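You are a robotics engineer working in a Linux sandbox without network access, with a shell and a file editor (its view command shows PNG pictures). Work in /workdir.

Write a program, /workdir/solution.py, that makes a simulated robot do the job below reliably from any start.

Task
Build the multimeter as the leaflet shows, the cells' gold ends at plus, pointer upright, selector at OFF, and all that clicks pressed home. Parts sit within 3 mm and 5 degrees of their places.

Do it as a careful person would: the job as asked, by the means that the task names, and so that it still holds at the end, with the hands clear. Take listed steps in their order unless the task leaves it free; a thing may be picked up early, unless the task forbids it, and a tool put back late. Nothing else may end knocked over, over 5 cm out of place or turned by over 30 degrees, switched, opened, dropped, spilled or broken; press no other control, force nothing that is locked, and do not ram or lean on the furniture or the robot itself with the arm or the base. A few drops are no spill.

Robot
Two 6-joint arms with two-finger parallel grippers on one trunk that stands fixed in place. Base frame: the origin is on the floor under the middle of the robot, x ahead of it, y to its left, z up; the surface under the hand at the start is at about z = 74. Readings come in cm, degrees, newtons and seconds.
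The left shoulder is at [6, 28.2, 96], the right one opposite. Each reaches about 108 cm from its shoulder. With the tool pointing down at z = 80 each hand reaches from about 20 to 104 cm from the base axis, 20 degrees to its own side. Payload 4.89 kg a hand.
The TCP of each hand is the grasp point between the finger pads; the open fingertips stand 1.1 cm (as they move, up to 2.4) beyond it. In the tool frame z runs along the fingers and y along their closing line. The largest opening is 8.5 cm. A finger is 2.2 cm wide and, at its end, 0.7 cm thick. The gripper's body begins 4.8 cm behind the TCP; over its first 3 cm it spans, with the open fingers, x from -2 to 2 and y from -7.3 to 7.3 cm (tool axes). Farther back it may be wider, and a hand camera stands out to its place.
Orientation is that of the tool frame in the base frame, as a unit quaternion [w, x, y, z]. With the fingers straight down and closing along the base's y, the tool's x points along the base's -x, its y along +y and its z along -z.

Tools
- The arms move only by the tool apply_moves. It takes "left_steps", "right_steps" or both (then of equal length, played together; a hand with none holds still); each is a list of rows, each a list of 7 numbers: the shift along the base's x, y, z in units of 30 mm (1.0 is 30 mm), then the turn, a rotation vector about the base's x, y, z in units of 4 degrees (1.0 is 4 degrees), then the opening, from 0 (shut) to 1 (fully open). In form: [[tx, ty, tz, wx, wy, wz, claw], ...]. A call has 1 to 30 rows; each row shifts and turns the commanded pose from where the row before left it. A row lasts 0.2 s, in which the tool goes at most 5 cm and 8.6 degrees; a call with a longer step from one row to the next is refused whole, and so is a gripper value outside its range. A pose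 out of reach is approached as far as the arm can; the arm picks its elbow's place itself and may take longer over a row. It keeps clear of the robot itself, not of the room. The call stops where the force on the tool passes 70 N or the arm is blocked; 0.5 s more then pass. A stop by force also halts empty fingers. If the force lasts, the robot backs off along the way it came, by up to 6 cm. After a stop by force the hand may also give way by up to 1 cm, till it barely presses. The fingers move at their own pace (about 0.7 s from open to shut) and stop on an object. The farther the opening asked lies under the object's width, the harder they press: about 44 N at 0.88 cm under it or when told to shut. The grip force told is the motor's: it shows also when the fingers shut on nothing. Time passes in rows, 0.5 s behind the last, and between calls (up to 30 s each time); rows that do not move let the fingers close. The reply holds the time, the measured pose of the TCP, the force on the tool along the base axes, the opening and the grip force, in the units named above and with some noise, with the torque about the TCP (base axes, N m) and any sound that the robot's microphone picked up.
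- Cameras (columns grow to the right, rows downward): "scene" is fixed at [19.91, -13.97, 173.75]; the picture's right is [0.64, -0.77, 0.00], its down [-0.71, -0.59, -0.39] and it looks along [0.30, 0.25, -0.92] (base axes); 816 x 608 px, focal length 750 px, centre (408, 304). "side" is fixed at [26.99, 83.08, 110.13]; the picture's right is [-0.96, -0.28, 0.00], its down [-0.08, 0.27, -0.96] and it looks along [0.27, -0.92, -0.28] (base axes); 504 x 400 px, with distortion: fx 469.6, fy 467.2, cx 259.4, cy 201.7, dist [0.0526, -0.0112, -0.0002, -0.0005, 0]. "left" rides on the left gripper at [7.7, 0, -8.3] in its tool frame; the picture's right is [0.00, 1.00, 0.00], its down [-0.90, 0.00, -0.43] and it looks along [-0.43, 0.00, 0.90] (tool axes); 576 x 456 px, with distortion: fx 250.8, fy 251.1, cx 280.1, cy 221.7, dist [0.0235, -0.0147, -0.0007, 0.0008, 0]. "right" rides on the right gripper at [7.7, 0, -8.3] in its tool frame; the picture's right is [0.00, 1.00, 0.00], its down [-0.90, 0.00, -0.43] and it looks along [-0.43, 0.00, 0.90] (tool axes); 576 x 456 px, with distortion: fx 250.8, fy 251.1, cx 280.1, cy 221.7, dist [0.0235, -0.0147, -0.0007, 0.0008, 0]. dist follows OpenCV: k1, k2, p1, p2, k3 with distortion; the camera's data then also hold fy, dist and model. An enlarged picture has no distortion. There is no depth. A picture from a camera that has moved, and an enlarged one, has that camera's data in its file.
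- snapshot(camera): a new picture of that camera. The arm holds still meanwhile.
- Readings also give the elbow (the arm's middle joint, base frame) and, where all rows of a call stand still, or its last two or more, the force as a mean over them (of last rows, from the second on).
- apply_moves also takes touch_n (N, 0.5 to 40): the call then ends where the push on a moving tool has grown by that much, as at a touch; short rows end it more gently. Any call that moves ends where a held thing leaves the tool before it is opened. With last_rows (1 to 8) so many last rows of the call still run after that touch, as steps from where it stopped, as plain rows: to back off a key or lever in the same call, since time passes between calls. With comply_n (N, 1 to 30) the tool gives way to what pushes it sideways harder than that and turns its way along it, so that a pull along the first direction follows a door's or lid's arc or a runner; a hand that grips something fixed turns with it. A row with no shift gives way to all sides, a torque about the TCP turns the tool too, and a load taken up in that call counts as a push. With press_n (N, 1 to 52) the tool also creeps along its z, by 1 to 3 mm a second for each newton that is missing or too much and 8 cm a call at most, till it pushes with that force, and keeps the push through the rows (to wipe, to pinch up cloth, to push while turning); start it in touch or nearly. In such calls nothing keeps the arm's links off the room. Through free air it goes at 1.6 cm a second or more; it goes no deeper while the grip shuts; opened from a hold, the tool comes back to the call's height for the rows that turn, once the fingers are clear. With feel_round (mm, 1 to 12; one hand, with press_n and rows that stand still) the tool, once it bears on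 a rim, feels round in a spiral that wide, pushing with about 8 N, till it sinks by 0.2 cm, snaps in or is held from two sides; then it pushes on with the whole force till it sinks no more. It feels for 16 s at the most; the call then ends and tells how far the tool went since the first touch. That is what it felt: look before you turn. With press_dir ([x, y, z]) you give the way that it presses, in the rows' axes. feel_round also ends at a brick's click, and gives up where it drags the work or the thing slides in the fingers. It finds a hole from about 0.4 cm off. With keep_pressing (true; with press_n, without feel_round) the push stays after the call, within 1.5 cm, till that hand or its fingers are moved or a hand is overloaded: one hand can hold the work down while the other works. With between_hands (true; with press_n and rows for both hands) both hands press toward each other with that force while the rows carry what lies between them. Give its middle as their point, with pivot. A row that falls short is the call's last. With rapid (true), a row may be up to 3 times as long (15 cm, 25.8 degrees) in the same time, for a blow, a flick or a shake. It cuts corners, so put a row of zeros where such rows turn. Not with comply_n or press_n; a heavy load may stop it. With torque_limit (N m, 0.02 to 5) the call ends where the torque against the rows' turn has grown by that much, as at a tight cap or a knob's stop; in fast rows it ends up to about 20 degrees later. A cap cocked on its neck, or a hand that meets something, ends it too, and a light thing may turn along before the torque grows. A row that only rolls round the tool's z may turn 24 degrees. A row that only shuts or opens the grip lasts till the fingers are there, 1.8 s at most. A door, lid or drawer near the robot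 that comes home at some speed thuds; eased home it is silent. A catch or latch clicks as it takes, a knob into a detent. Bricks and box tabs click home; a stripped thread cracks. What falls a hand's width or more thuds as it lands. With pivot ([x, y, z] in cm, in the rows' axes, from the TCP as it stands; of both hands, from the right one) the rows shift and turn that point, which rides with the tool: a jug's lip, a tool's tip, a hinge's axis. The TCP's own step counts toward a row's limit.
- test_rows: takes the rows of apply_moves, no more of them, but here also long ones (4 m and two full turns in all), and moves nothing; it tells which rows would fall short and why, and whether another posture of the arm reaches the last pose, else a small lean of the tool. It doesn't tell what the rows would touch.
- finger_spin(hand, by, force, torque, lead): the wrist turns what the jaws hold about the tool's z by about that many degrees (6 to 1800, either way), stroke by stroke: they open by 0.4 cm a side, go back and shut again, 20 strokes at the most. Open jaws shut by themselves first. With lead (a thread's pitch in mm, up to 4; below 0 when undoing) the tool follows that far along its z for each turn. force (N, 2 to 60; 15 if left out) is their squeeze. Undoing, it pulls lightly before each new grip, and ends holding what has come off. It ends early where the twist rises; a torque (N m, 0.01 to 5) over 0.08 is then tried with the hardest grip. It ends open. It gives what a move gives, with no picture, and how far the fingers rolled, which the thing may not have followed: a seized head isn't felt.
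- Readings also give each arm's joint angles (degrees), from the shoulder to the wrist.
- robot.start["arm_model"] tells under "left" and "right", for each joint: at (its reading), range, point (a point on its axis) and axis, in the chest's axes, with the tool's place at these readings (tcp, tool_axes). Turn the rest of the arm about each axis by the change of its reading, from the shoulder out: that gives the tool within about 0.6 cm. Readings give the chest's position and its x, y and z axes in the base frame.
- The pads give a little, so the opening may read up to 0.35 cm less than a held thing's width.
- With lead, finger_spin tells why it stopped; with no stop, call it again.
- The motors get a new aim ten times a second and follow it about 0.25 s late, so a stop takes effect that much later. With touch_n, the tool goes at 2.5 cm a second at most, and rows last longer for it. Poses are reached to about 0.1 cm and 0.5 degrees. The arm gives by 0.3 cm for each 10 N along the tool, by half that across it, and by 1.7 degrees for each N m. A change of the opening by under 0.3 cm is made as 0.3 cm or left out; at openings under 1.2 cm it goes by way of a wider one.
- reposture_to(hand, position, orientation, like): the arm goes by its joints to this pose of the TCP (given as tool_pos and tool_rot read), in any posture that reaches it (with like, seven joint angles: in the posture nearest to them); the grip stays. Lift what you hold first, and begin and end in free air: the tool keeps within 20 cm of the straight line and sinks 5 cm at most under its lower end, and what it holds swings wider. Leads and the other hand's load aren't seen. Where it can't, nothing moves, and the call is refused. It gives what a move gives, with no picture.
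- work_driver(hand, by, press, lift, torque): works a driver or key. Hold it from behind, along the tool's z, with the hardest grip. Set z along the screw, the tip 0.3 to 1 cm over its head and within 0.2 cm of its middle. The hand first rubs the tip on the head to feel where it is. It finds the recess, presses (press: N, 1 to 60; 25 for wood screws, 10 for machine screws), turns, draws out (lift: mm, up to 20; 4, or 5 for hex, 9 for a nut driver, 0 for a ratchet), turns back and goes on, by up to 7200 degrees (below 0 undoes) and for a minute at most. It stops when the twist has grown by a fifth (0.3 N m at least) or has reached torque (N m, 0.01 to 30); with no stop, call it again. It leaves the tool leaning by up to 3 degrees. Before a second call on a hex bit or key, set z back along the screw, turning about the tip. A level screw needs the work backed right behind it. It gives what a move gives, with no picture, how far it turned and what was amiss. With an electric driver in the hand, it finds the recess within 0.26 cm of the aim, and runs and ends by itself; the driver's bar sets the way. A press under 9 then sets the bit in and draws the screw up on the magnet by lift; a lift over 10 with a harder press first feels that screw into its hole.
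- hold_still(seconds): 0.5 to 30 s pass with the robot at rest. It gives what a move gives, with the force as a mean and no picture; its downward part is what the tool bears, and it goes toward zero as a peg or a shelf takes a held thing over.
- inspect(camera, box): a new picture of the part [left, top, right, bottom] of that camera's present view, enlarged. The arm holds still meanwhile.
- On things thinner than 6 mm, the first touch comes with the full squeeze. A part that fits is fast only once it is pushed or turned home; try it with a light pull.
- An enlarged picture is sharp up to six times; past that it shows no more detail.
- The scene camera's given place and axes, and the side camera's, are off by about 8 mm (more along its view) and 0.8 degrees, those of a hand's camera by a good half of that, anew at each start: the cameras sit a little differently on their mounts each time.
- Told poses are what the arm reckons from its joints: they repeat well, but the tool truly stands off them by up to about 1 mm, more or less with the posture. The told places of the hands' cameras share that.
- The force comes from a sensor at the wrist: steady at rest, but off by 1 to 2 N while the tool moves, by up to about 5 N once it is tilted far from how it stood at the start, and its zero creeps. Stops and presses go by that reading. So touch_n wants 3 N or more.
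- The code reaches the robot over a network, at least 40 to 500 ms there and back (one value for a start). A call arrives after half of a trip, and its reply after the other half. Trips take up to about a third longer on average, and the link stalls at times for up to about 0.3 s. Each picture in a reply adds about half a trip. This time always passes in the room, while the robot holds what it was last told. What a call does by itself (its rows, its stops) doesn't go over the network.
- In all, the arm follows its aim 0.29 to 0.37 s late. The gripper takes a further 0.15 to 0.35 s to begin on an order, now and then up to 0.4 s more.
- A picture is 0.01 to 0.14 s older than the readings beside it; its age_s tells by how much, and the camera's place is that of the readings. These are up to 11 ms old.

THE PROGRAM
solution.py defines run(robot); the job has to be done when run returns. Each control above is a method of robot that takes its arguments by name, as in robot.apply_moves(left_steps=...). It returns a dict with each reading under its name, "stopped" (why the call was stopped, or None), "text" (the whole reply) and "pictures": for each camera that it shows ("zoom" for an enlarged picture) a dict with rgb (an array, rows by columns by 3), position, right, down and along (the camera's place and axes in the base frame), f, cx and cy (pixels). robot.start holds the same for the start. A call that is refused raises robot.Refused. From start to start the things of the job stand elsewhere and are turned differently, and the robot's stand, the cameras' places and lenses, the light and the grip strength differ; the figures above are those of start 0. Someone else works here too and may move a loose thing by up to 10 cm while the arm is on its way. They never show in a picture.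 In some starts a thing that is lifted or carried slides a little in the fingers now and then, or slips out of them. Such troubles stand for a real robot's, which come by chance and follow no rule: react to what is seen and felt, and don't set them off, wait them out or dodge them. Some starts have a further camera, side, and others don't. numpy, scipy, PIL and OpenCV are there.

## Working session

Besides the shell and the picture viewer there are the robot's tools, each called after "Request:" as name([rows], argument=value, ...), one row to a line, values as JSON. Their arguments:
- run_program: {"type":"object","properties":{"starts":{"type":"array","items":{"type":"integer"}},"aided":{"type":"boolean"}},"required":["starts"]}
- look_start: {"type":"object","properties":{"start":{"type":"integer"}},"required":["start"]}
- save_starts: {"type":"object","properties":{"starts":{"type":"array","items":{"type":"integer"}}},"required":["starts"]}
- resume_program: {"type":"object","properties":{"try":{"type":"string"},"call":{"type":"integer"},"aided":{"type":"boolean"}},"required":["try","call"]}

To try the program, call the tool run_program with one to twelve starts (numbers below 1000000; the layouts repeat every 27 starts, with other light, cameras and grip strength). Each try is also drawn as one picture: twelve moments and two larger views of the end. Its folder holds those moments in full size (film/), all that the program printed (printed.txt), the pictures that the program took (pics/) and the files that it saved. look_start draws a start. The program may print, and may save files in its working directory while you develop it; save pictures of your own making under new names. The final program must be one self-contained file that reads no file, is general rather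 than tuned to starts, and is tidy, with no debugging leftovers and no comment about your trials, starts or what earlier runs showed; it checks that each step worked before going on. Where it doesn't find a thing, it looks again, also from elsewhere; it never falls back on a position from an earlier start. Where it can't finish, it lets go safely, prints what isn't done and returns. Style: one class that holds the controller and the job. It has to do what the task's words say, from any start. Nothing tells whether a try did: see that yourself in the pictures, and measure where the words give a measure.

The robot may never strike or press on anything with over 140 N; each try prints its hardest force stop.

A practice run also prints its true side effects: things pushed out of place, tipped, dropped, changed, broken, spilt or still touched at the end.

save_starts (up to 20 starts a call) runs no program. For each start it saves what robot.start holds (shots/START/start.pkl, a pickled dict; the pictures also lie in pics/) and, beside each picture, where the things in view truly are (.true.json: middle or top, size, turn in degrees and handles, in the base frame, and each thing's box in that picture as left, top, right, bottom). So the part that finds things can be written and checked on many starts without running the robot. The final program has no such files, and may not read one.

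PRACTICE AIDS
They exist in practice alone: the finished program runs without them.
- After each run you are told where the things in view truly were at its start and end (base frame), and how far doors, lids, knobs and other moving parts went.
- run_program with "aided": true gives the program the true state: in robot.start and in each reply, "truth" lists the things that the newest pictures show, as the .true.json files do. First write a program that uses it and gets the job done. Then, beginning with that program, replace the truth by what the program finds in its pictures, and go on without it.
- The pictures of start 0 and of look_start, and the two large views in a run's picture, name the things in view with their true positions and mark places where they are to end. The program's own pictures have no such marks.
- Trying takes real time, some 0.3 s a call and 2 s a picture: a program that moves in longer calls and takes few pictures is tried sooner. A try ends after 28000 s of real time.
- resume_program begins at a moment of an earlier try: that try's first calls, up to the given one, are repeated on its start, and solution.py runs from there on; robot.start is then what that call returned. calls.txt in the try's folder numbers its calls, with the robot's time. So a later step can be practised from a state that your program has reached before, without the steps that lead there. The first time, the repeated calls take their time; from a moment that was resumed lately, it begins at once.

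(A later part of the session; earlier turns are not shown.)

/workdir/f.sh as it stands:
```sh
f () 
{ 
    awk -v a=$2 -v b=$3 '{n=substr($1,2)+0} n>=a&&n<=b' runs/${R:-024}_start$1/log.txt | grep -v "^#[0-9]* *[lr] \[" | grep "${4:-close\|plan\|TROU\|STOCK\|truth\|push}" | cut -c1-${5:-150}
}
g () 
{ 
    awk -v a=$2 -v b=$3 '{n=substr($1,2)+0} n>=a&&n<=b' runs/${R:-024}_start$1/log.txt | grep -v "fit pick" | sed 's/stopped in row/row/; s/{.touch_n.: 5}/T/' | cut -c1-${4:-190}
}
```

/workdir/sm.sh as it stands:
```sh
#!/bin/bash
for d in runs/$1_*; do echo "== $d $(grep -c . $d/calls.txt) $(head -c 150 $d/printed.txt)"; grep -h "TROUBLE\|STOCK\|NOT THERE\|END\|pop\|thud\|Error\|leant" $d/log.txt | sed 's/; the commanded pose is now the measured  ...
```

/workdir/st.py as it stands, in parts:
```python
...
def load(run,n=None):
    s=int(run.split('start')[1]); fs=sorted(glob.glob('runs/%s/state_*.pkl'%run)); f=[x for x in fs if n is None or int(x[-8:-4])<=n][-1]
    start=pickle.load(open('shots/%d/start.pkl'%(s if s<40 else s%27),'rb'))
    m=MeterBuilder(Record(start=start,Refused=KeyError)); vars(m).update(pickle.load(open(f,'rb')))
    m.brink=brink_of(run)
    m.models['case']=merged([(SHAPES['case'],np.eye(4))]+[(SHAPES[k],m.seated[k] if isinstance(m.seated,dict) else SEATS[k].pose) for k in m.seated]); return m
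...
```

View /workdir/v/a.png

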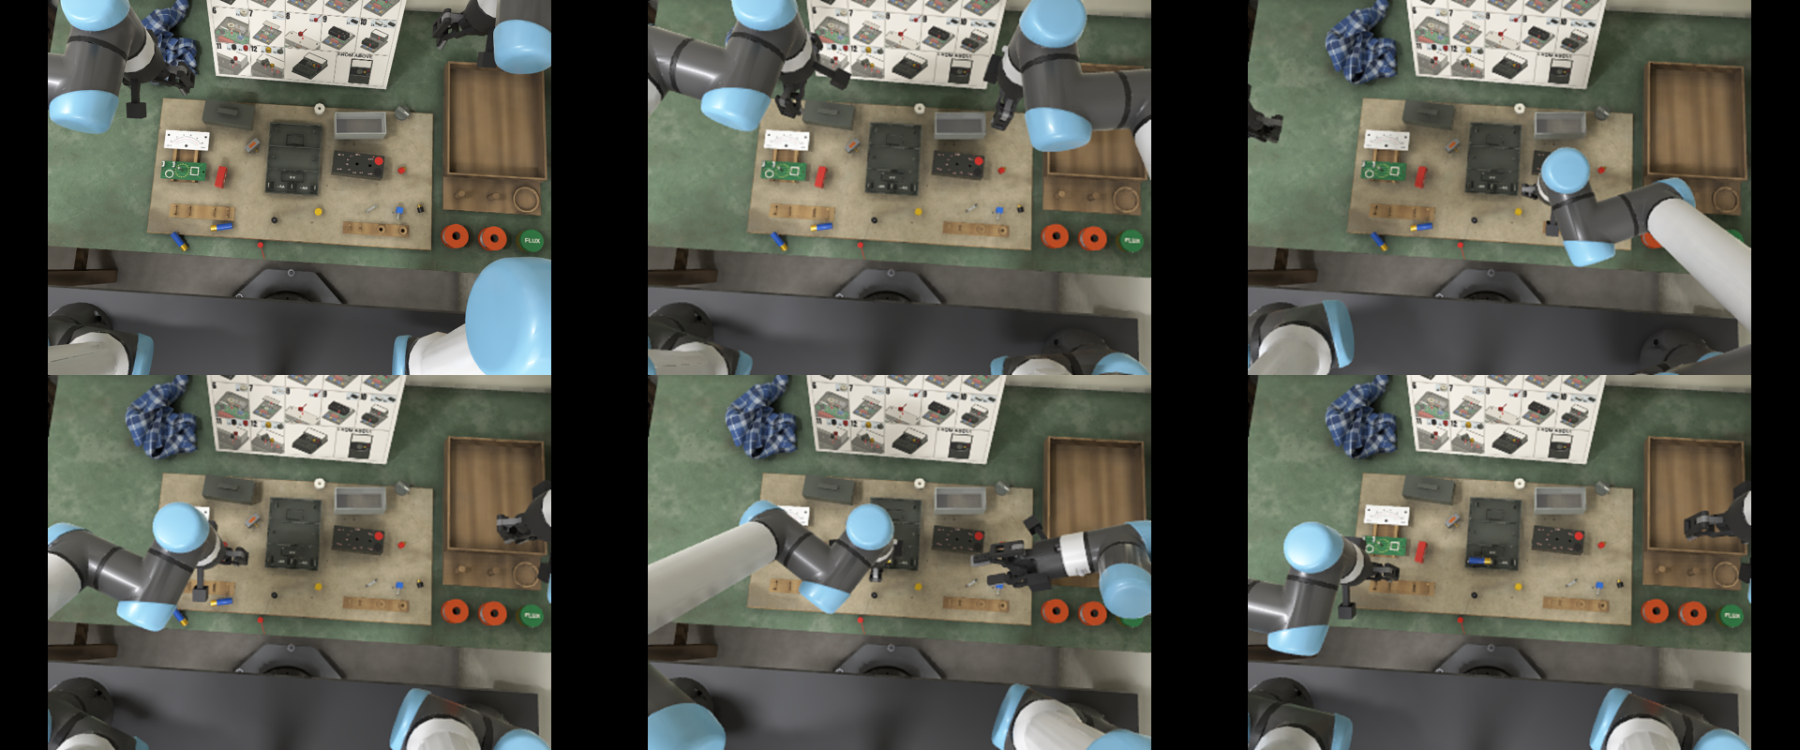

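```bash
cd /workdir; python3 -c "
import cv2,numpy as np,glob
fs=sorted(glob.glob('runs/025_start25/film/*.png'))[:6]
ims=[cv2.resize(cv2.imread(f)[225:285,160:260],(500,300),interpolation=cv2.INTER_CUBIC) for f in fs]
cv2.imwrite('v/a.png',np.vstack([np.hstack(ims[:3]),np.hstack(ims[3:])]))"
python3 - <<'E'
import pickle,glob,numpy as np
for f in sorted(glob.glob('/workdir/runs/025_start25/00[3-8]*.pkl')):
    d=pickle.load(open(f,'rb')); T=d['truth']; T=T['things'] if isinstance(T,dict) else T
    print(f[-30:],[(t['centre'],t.get('turn'),t['tilt']) for t in T if t['name']=='round cell'])
E
```

```text
s/025_start25/0035__survey.pkl [([27.9, 24.0, 75.2], None, 11), ([31.9, 14.6, 75.6], None, 0)]
rt25/0041_first_cell_close.pkl [([27.9, 24.0, 75.2], None, 11), ([31.9, 14.6, 75.6], None, 0)]
art25/0044_first_cell_pick.pkl [([27.9, 24.0, 75.2], None, 11), ([31.9, 14.6, 75.6], None, 0)]
rt25/0058_first_cell_sight.pkl [([-32.6, 36.4, 0.7], None, 142), ([42.3, 1.5, 78.2], None, 13)]
rt25/0061_first_cell_sight.pkl [([-32.6, 36.4, 0.7], None, 142), ([42.2, 1.7, 77.9], None, 13)]
rt25/0069_first_cell_sight.pkl [([-32.6, 36.4, 0.7], None, 142), ([42.3, 1.7, 76.4], None, 14)]
rt25/0080_first_cell_sight.pkl [([-32.6, 36.4, 0.7], None, 142), ([42.3, 1.7, 76.4], None, 12)]
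t25/0089_second_cell_close.pkl [([-32.6, 36.4, 0.7], None, 142), ([42.3, 1.7, 76.4], None, 12)]
```

View /workdir/v/a.png

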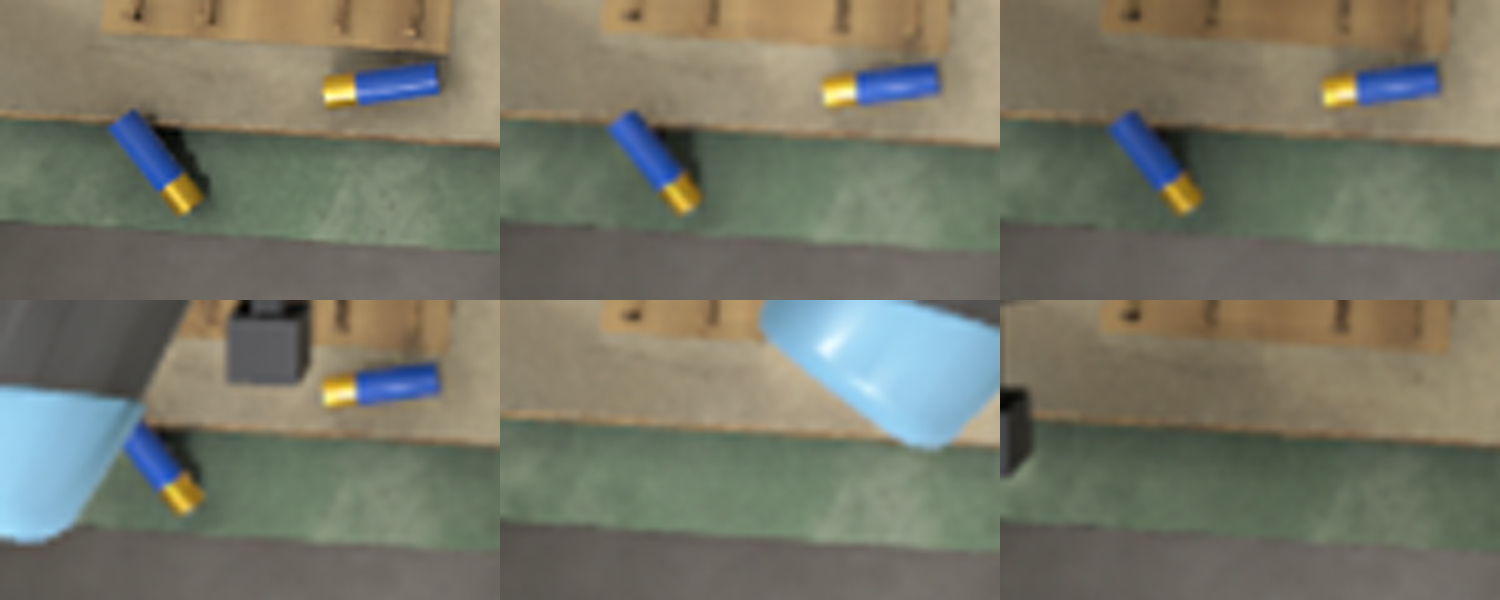

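```bash
cd /workdir; cat > solution.py <<'E'
def run(robot):
    for k in range(20):
        r = robot.hold_still(seconds=15)
        z = robot.snapshot(camera='scene') if k % 2 else None
        if 'thud' in r['text']: print(r['t'], 'thud')
        if z:
            T = z['truth']; T = T['things'] if isinstance(T, dict) else T
            print(z['t'], [(t['centre'], t['tilt']) for t in T if t['name'] == 'round cell'][0])
E
```

```text
(no output)
```

Request:
run_program(starts=[25], aided=true)

```text
start 25: the program crashed; ended at 33 s after 3 calls; force stops 0; side effects: none; picture: runs/026_start25/film.png
truly, at the start (base frame, cm): meter case middle [49.1, -1.0, 76.3], turned -90.0 degrees; block battery middle [43.4, 15.6, 76.2], turned 172.0 degrees; switch rotor middle [61.7, -6.4, 75.5], turned -9.0 degrees; scale plate middle [51.8, 24.5, 76.3], turned -90.0 degrees; round cell middle [27.9, 24.0, 75.2], turned -138.0 degrees; round cell middle [31.9, 14.6, 75.6], turned 101.0 degrees; battery cover middle [58.6, 15.0, 77.0], turned -95.0 degrees; range board middle [44.4, 24.5, 77.8], turned -90.0 degrees; meter fuse middle [38.4, -19.8, 75.2], turned -55.0 degrees; buzzer middle [34.2, 2.5, 75.6], turned -165.0 degrees; zero trimmer middle [37.5, -26.1, 75.6], turned 171.0 degrees; range panel middle [48.1, -16.0, 76.5], turned -93.0 degrees; range selector middle [61.9, -26.3, 75.9], turned 143.0 degrees; zero wheel middle [36.8, -7.5, 75.6], turned 85.0 degrees; red jack middle [47.9, -26.7, 75.6], turned -44.0 degrees; black jack middle [39.1, -31.0, 75.6], turned 33.0 degrees
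truly, at the end (base frame, cm): meter case middle [49.1, -1.0, 76.3], turned -90.0 degrees; block battery middle [43.4, 15.6, 76.2], turned 172.0 degrees; switch rotor middle [61.7, -6.4, 75.5], turned -9.0 degrees; scale plate middle [51.8, 24.5, 76.3], turned -90.0 degrees; round cell middle [27.9, 24.0, 75.2], turned -138.0 degrees; round cell middle [31.9, 14.6, 75.6], turned 101.0 degrees; battery cover middle [58.6, 15.0, 77.0], turned -95.0 degrees; range board middle [44.4, 24.5, 77.8], turned -90.0 degrees; meter fuse middle [38.4, -19.8, 75.2], turned -55.0 degrees; buzzer middle [34.2, 2.5, 75.6], turned -165.0 degrees; zero trimmer middle [37.5, -26.1, 75.6], turned 171.0 degrees; range panel middle [48.1, -16.0, 76.5], turned -93.0 degrees; range selector middle [61.9, -26.3, 75.9], turned 143.0 degrees; zero wheel middle [36.8, -7.5, 75.6], turned 85.0 degrees; red jack middle [47.9, -26.7, 75.6], turned -44.0 degrees; black jack middle [39.1, -31.0, 75.6], turned 33.0 degrees
Traceback (most recent call last):
  File "solution.py", line 8, in run
    print(z['t'], [(t['centre'], t['tilt']) for t in T if t['name'] == 'round cell'][0])
          ~^^^^^
KeyError: 't'
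```

```bash
cd /workdir; sed -i "s/print(z\['t'\]/print(r['t']/" solution.py; cat solution.py
```

```text
def run(robot):
    for k in range(20):
        r = robot.hold_still(seconds=15)
        z = robot.snapshot(camera='scene') if k % 2 else None
        if 'thud' in r['text']: print(r['t'], 'thud')
        if z:
            T = z['truth']; T = T['things'] if isinstance(T, dict) else T
            print(r['t'], [(t['centre'], t['tilt']) for t in T if t['name'] == 'round cell'][0])
```

Request:
run_program(starts=[25], aided=true)

```text
start 25: the program ran to its end; ended at 327 s after 30 calls; force stops 0; side effects: none; picture: runs/027_start25/film.png
truly, at the start (base frame, cm): meter case middle [49.1, -1.0, 76.3], turned -90.0 degrees; block battery middle [43.4, 15.6, 76.2], turned 172.0 degrees; switch rotor middle [61.7, -6.4, 75.5], turned -9.0 degrees; scale plate middle [51.8, 24.5, 76.3], turned -90.0 degrees; round cell middle [27.9, 24.0, 75.2], turned -138.0 degrees; round cell middle [31.9, 14.6, 75.6], turned 101.0 degrees; battery cover middle [58.6, 15.0, 77.0], turned -95.0 degrees; range board middle [44.4, 24.5, 77.8], turned -90.0 degrees; meter fuse middle [38.4, -19.8, 75.2], turned -55.0 degrees; buzzer middle [34.2, 2.5, 75.6], turned -165.0 degrees; zero trimmer middle [37.5, -26.1, 75.6], turned 171.0 degrees; range panel middle [48.1, -16.0, 76.5], turned -93.0 degrees; range selector middle [61.9, -26.3, 75.9], turned 143.0 degrees; zero wheel middle [36.8, -7.5, 75.6], turned 85.0 degrees; red jack middle [47.9, -26.7, 75.6], turned -44.0 degrees; black jack middle [39.1, -31.0, 75.6], turned 33.0 degrees
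truly, at the end (base frame, cm): meter case middle [49.1, -1.0, 76.3], turned -90.0 degrees; block battery middle [43.4, 15.6, 76.2], turned 172.0 degrees; switch rotor middle [61.7, -6.4, 75.5], turned -9.0 degrees; scale plate middle [51.8, 24.5, 76.3], turned -90.0 degrees; round cell middle [27.9, 24.0, 75.2], turned -138.0 degrees; round cell middle [31.9, 14.6, 75.6], turned 101.0 degrees; battery cover middle [58.6, 15.0, 77.0], turned -95.0 degrees; range board middle [44.4, 24.5, 77.8], turned -90.0 degrees; meter fuse middle [38.4, -19.8, 75.2], turned -55.0 degrees; buzzer middle [34.2, 2.5, 75.6], turned -165.0 degrees; zero trimmer middle [37.5, -26.1, 75.6], turned 171.0 degrees; range panel middle [48.1, -16.0, 76.5], turned -93.0 degrees; range selector middle [61.9, -26.3, 75.9], turned 143.0 degrees; zero wheel middle [36.8, -7.5, 75.6], turned 85.0 degrees; red jack middle [47.9, -26.7, 75.6], turned -44.0 degrees; black jack middle [39.1, -31.0, 75.6], turned 33.0 degrees
31.8 ([27.9, 24.0, 75.2], 11)
64.5 ([27.9, 24.0, 75.2], 11)
97.2 ([27.9, 24.0, 75.2], 11)
129.9 ([27.9, 24.0, 75.2], 11)
162.5 ([27.9, 24.0, 75.2], 11)
195.2 ([27.9, 24.0, 75.2], 11)
227.8 ([27.9, 24.0, 75.2], 11)
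260.5 ([27.9, 24.0, 75.2], 11)
293.3 ([27.9, 24.0, 75.2], 11)
325.9 ([27.9, 24.0, 75.2], 11)
```

```bash
cd /workdir; cat > solution.py <<'E'
def run(robot):
    for k in range(8):
        z = robot.snapshot(camera='scene')
        T = z['truth']; T = T['things'] if isinstance(T, dict) else T
        r = robot.hold_still(seconds=2 + 2 * k)
        print(r['t'], 'thud' in r['text'], [(t['centre'], t['tilt']) for t in T if t['name'] == 'round cell'][0])
E
```

```text
(no output)
```

Request:
resume_program(try="025_start25", call=48, aided=true)

```text
start 25: the program ran to its end; ended at 243 s after 16 calls; force stops 0; side effects: meter cell0 on the floor; meter cell1 is still touched; picture: runs/028_start25/film.png
truly, at the start (base frame, cm): meter case middle [49.1, -1.0, 76.3], turned -90.0 degrees; block battery middle [43.4, 15.6, 76.2], turned 172.0 degrees; switch rotor middle [61.7, -6.4, 75.5], turned -9.0 degrees; scale plate middle [51.8, 24.5, 76.3], turned -90.0 degrees; round cell middle [27.9, 24.0, 75.2], turned -138.0 degrees; round cell middle [31.9, 14.6, 75.6], turned 101.0 degrees; battery cover middle [58.6, 15.0, 77.0], turned -95.0 degrees; range board middle [44.4, 24.5, 77.8], turned -90.0 degrees; meter fuse middle [38.4, -19.8, 75.2], turned -55.0 degrees; buzzer middle [34.2, 2.5, 75.6], turned -165.0 degrees; zero trimmer middle [37.5, -26.1, 75.6], turned 171.0 degrees; range panel middle [48.1, -16.0, 76.5], turned -93.0 degrees; range selector middle [61.9, -26.3, 75.9], turned 143.0 degrees; zero wheel middle [36.8, -7.5, 75.6], turned 85.0 degrees; red jack middle [47.9, -26.7, 75.6], turned -44.0 degrees; black jack middle [39.1, -31.0, 75.6], turned 33.0 degrees
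truly, at the end (base frame, cm): meter case middle [49.1, -1.0, 76.3], turned -90.0 degrees; block battery middle [43.4, 15.6, 76.2], turned 172.0 degrees; switch rotor middle [61.7, -6.4, 75.5], turned -9.0 degrees; scale plate middle [51.8, 24.5, 76.3], turned -90.0 degrees; round cell middle [62.2, 64.6, 0.7], turned -166.0 degrees; round cell middle [31.9, 14.6, 75.6], turned 101.0 degrees; battery cover middle [58.6, 15.0, 77.0], turned -95.0 degrees; range board middle [44.4, 24.5, 77.8], turned -90.0 degrees; meter fuse middle [38.4, -19.8, 75.2], turned -55.0 degrees; buzzer middle [34.2, 2.5, 75.6], turned -165.0 degrees; zero trimmer middle [37.5, -26.1, 75.6], turned 171.0 degrees; range panel middle [48.1, -16.0, 76.5], turned -93.0 degrees; range selector middle [61.9, -26.3, 75.9], turned 143.0 degrees; zero wheel middle [36.8, -7.5, 75.6], turned 85.0 degrees; red jack middle [48.0, -26.6, 75.6], turned 34.0 degrees; black jack middle [39.0, -30.9, 75.6], turned 109.0 degrees
160.8 False ([27.9, 24.1, 75.2], 11)
166.4 True ([25.7, 26.3, 74.7], 111)
174.1 False ([62.2, 64.6, 0.7], 52)
183.8 False ([62.2, 64.6, 0.7], 52)
195.6 False ([62.2, 64.6, 0.7], 52)
209.3 False ([62.2, 64.6, 0.7], 52)
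225.0 False ([62.2, 64.6, 0.7], 52)
242.6 False ([62.2, 64.6, 0.7], 52)
```

```bash
cd /workdir; python3 - <<'E'
import pickle,glob,numpy as np
for f in sorted(glob.glob('/workdir/runs/025_start25/00[3-8]*.pkl')):
    d=pickle.load(open(f,'rb')); T=d['truth']; T=T['things'] if isinstance(T,dict) else T
    print(f[-30:],[(t['centre'],t.get('yaw',t.get('turned'))) for t in T if 'jack' in t['name']])
print(T[0].keys())
# parts near or beyond the mat's front edge in every layout
for s in range(27):
    st=pickle.load(open('shots/%d/start.pkl'%s,'rb')); import json
    J=json.load(open('shots/%d/pics/000_scene.true.json'%s)); T=J['things'] if isinstance(J,dict) else J
    c=[t for t in T if t['name']=='meter case'][0]['centre']
    print(s,[(t['name'].split()[-1],round(t['centre'][0]-c[0],1),t['centre'][2],t['tilt']) for t in T if t['centre'][0]-c[0]<-18.5])
E
```

```text
s/025_start25/0035__survey.pkl [([48.0, -26.6, 75.6], 34.0), ([39.0, -30.9, 75.6], 109.0)]
rt25/0041_first_cell_close.pkl [([48.0, -26.6, 75.6], 34.0), ([39.0, -30.9, 75.6], 109.0)]
art25/0044_first_cell_pick.pkl [([48.0, -26.6, 75.6], 34.0), ([39.0, -30.9, 75.6], 109.0)]
rt25/0058_first_cell_sight.pkl [([48.0, -26.6, 75.6], 34.0), ([39.0, -30.9, 75.6], 109.0)]
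rt25/0061_first_cell_sight.pkl [([48.0, -26.6, 75.6], 34.0), ([39.0, -30.9, 75.6], 109.0)]
rt25/0069_first_cell_sight.pkl [([48.0, -26.6, 75.6], 34.0), ([39.0, -30.9, 75.6], 109.0)]
rt25/0080_first_cell_sight.pkl [([48.0, -26.6, 75.6], 34.0), ([39.0, -30.9, 75.6], 109.0)]
t25/0089_second_cell_close.pkl [([48.0, -26.6, 75.6], 34.0), ([39.0, -30.9, 75.6], 109.0)]
dict_keys(['name', 'centre', 'size', 'yaw', 'tilt', 'foot_top_z'])
0 [('trimmer', -19.3, 75.6, 90)]
1 [('trimmer', -20.3, 75.0, 79)]
2 [('wheel', -19.5, 74.7, 0)]
3 [('rotor', -21.0, 74.6, 0), ('cell', -23.9, 74.7, 158)]
4 [('cell', -18.8, 75.6, 23), ('trimmer', -21.2, 74.7, 90)]
5 [('cell', -19.2, 75.6, 0), ('fuse', -20.2, 74.3, 150), ('buzzer', -20.0, 74.7, 90)]
6 [('rotor', -20.2, 75.1, 27), ('cell', -20.9, 75.3, 13), ('fuse', -19.2, 75.2, 0), ('jack', -18.8, 75.6, 90)]
7 [('rotor', -19.1, 75.5, 0), ('buzzer', -20.2, 74.7, 90), ('trimmer', -18.8, 75.6, 90)]
8 [('cell', -18.9, 75.6, 0), ('wheel', -20.8, 74.7, 0)]
9 [('rotor', -19.7, 75.1, 28), ('cell', -21.2, 75.3, 14), ('fuse', -20.5, 74.8, 18), ('trimmer', -22.1, 74.7, 90), ('jack', -22.3, 74.7, 90)]
10 [('cell', -18.6, 75.6, 0), ('cell', -18.9, 75.6, 0)]
11 [('cell', -18.9, 75.6, 0), ('jack', -22.7, 74.7, 90)]
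12 [('rotor', -20.0, 75.2, 33)]
13 [('jack', -22.9, 74.7, 90)]
14 [('wheel', -20.8, 74.7, 0)]
15 [('buzzer', -20.1, 74.7, 90)]
16 [('jack', -19.8, 75.6, 90)]
17 [('rotor', -19.7, 75.2, 37), ('cell', -23.4, 74.7, 102)]
18 [('fuse', -22.1, 74.3, 180), ('buzzer', -21.0, 74.7, 0), ('jack', -21.9, 74.7, 90)]
19 [('rotor', -20.1, 75.1, 30), ('cell', -18.6, 75.6, 0), ('fuse', -23.0, 74.3, 0), ('wheel', -22.3, 74.7, 180)]
20 [('cell', -19.1, 75.6, 0), ('cell', -19.1, 75.6, 0), ('fuse', -21.5, 74.3, 30)]
21 [('cell', -18.9, 75.6, 0)]
22 [('cell', -18.9, 75.6, 0), ('cell', -18.7, 75.6, 113)]
23 [('rotor', -26.0, 75.2, 90), ('cell', -21.5, 75.8, 6), ('cell', -21.1, 75.6, 0), ('fuse', -23.8, 75.2, 0), ('jack', -22.3, 75.6, 90)]
24 [('rotor', -19.8, 75.2, 38), ('cell', -22.2, 74.7, 174)]
25 [('cell', -21.2, 75.2, 11)]
26 [('cell', -19.2, 75.6, 112), ('wheel', -19.0, 75.6, 0)]
```

```bash
cd /workdir; for s in 0 10 13 14 19 2 21 24 26 8; do echo "== $s"; grep -A9 "FORCED" runs/025_start$s/log.txt | sed 's/stopped in row/row/; s/{.touch_n.: 5}/T/' | grep "FORCED\|press_n\|close\|TROU" | cut -c1-150; done
```

```text
== 0
#515   plan FORCED drag rotor [ 53.37 -15.55  75.54]
#521     {'press_n': 5} r [56.31, -15.52, 77.74] F[0.4, -0.7, -0.5] w0.0/35.4 
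#528   close rotor moved [-1.19 -0.05  0.62] tilt 90 merit -0.17 match 0.11  NOT THERE
#534   close rotor moved [-2.23 -0.15 -0.  ] tilt 0 merit 0.75 match 0.95  
#540   close rotor moved [0.02 0.02 0.  ] tilt 0 merit 0.74 match 0.88  
== 10
#408   plan FORCED drag fuse [ 39.39 -21.06  75.25]
#414     {'press_n': 5} r [42.37, -21.03, 77.41] F[0.4, -0.5, 0.3] w0.0/32.3 
#421   close fuse moved [-1.3  0.1  0. ] tilt 90 merit 0.46 match 0.65  
#427   close fuse moved [-0.29  0.37 -0.  ] tilt 90 merit 0.62 match 0.76  
#433   close fuse moved [0.04 0.06 0.  ] tilt 90 merit 0.62 match 0.63  
== 13
#797   plan FORCED drag wheel [ 46.8  -33.56  75.63]
#803     {'press_n': 5} r [49.83, -33.5, 77.73] F[-1.6, 0.8, -2.1] w0.0/39.7 
#810   close wheel moved [-1.27 -0.35  0.14] tilt 90 merit -0.12 match 0.18  NOT THERE
#816   close wheel moved [-2.14 -0.16 -0.  ] tilt 0 merit 0.88 match 0.94  
#822   close wheel moved [ 0.01  0.01 -0.  ] tilt 0 merit 0.92 match 0.98  
== 14
#41   plan FORCED drag first_cell [29.22 18.63 76.  ]
#47     {'press_n': 5} l [27.73, 20.2, 79.04] F[1.0, -1.2, 3.6] w0.0/39.4 
#54   close first_cell moved [-0.57  0.49 -0.07] tilt 95 merit 0.94 match 0.97 LEANS 
== 19
#681   plan FORCED drag red_jack [37.9   9.93 75.64]
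#687     {'press_n': 5} l [41.24, 9.92, 77.69] F[-0.6, 0.2, 0.2] w0.0/39.4 ['stops so far: 1, the hardest at 70 N']
#694   close red_jack moved [-2.12 -0.02  0.  ] tilt 90 merit 0.92 match 0.96  
== 2
#128   plan FORCED drag movement [66.76 22.32 75.92]
#134     {'press_n': 5} l [70.25, 22.1, 79.11] F[0.3, -0.6, -0.1] w0.0/43.5 
#141   close movement moved [ 0.37 -0.81  0.35] tilt 0 merit 0.82 match 0.83  
== 21
#832   plan FORCED drag wheel [61.05 -2.63 75.66]
#838     {'press_n': 5} r [64.09, -2.66, 77.83] F[0.0, -0.5, -0.1] w0.0/39.6 
#845   close wheel moved [-1.34 -0.05  0.15] tilt 90 merit -0.06 match 0.33  NOT THERE
#851   close wheel moved [-2.16  0.01 -0.  ] tilt 0 merit 0.94 match 0.95  
#857   close wheel moved [0.01 0.01 0.  ] tilt 0 merit 0.91 match 0.89  
== 24
#829   plan FORCED drag wheel [29.57 -2.65 75.64]
#835     {'press_n': 5} r [32.59, -2.65, 77.86] F[-0.6, -0.1, 0.4] w0.0/38.2 
#842   close wheel moved [-0.99 -0.17  0.  ] tilt 0 merit -0.34 match 0.11  NOT THERE
#848   close wheel moved [-2.08 -0.03  0.  ] tilt 0 merit 0.88 match 0.82  
#854   close wheel moved [-0.01 -0.   -0.  ] tilt 0 merit 0.95 match 0.96  
== 26
#750   plan FORCED drag wheel [40.13 -8.67 75.62]
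#756     {'press_n': 5} r [43.12, -8.6, 77.93] F[-1.3, -1.0, -0.4] w0.0/34.7 
#763   close wheel moved [-1.44 -1.09  0.  ] tilt 0 merit -0.43 match 0.16  NOT THERE
#769   close wheel moved [-3.81 -0.26 -0.75] tilt 90 merit 0.88 match 0.89  
#775   close wheel moved [0.05 0.01 0.  ] tilt 90 merit 0.91 match 0.84  
== 8
#871   plan FORCED drag wheel [23.27 -6.42 74.78]
#876     {'press_n': 5} r [20.36, -6.36, 77.74] F[2.6, 0.2, 5.7] w0.0/32.9 
#883   close wheel moved [-0.9   0.04  0.  ] tilt 0 merit 0.90 match 0.97  
```

```bash
cd /workdir; . ./f.sh; export R=025; g 10 752 775; echo; g 24 80 100; echo; g 14 545 575; echo; grep -n "70\.\|force" runs/025_start19/log.txt | grep -v "touch_n" | head -5
```

```text
#754     T r [53.21, -28.26, 77.71] F[0.9, 0.2, -0.2] w1.89/17.5 ['row 10 (right hand): TOUCH']
#755     T r [53.2, -28.27, 77.71] F[1.1, 0.3, -0.1] w1.89/17.1 ['row 3 (right hand): TOUCH']
#756      r [53.2, -28.27, 77.71] F[1.2, 0.6, -0.3] w2.31/0.0 
#763   close red_jack moved [-0.09  0.04 -0.13] tilt 90 merit 0.92 match 0.97  
#763   truth red_jack err [0.01 0.14 0.06] tilt 90 vs 90 in case [28.19  5.24  0.61]
#763   plan S1.7 right lean 60/30 gap 0.18/0.22 w1.40 tip [-0.24  0.    1.16]
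#764     test right hand would fall short: (row 11: the arm would meet the robot's body; short by 7.6 cm and 0.0 degrees; another posture of the arm reaches the las
#764   TROUBLE red_jack no free way for the right hand ['pick', 'travel']
#764 ===== red_jack t 1416.1 cpu 250
#770   close red_jack moved [ 0.02 -0.01  0.  ] tilt 90 merit 0.89 match 0.93  
#770   truth red_jack err [0.03 0.13 0.06] tilt 90 vs 90 in case [28.19  5.24  0.61]
#770   plan S2.6 right lean 40/50 gap 0.08/0.20 w1.40 tip [-0.13  0.    1.4 ]
#775     T r [52.4, -26.36, 77.44] F[0.4, 0.2, 0.2] w2.56/0.0 ['row 10 (right hand): TOUCH']

#87   close second_cell moved [-0.18 -0.24 -0.84] tilt 90 merit 0.81 match 0.99  
#87   truth second_cell err [ 0.08 -0.06  0.07] tilt 90 vs 174 in case [-21.32 -22.14  -0.23]
#87   plan S0.8 left lean 10/10 gap 0.36/0.23 w1.45 tip [ 0.38 -0.    0.31]
#89      l [22.04, 19.26, 79.87] F[-0.2, 0.3, -0.1] w1.99/0.0 ["left hand out of reach, approached as far as the arm can: row 20 (row 20: the arm would meet the robot's body; short by 0.4 cm
#89   TROUBLE second_cell a pose was out of reach ['pick', 'travel', 'follow']
#90 ===== second_cell t 226.9 cpu 88
#96   close second_cell moved [0.   0.01 0.  ] tilt 90 merit 0.80 match 0.99  
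#96   truth second_cell err [ 0.08 -0.04  0.07] tilt 90 vs 174 in case [-21.32 -22.14  -0.23]
#96   plan S1.0 left lean 10/10 gap 0.32/0.23 w1.45 tip [ 0.38 -0.    0.31]

#550   close fuse moved [-0.02 -0.02  0.37] tilt 80 merit 0.57 match 0.72 LEANS 
#550   truth fuse err [ 0.08 -0.03  0.38] tilt 80 vs 0 in case [32.43 -0.34  0.21]
#550   plan S1.8 right lean 13/5 gap 0.11/0.08 w3.16 tip [ 0.22 -0.18  0.  ]
#555     T r [44.44, -33.8, 77.53] F[2.0, 0.1, 3.2] w4.03/0.6 
#556      r [44.42, -33.85, 77.57] F[3.5, -0.8, 3.8] w2.75/1.8 
#556   TROUBLE fuse the fingers did not close on the part ['pick']
#557 ===== fuse t 1131.2 cpu 220
#563   close fuse moved [-0.26  0.03 -0.31] tilt 90 merit 0.61 match 0.75  
#563   truth fuse err [ 0.13 -0.08  0.02] tilt 90 vs 0 in case [32.32 -0.64  0.21]
#563   plan S2.3 right lean 3/0 gap 0.05/0.06 w3.16 tip [-0.24  0.19 -0.  ]
#568     T r [43.89, -33.79, 77.14] F[0.7, -0.2, 0.3] w4.41/0.1 
#569      r [43.87, -33.78, 77.28] F[-0.2, 0.3, 3.2] w3.19/27.3 
#569   gripped, tip in part [-0.29  0.12 -0.  ]
#574     T r [45.5, 2.33, 80.26] F[0.7, -0.5, 0.3] w3.19/27.4 

338:#623     {'press_n': 40} r [60.18, 3.78, 82.07] F[-1.9, -0.3, 2.8] w0.0/43.8 ['heard: snap', 'stops so far: 1, the hardest at 70 N', 'stopped in row 5 (right hand): the force on the tool passed its limit at 70 N (the readings are from after the stop)']
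345:#631      l [70.63, 31.6, 95.41] F[-0.5, -0.3, 0.4] w8.53/0.0 ['stops so far: 1, the hardest at 70 N']
480:#775 ===== wheel t 1770.2 cpu 230
```

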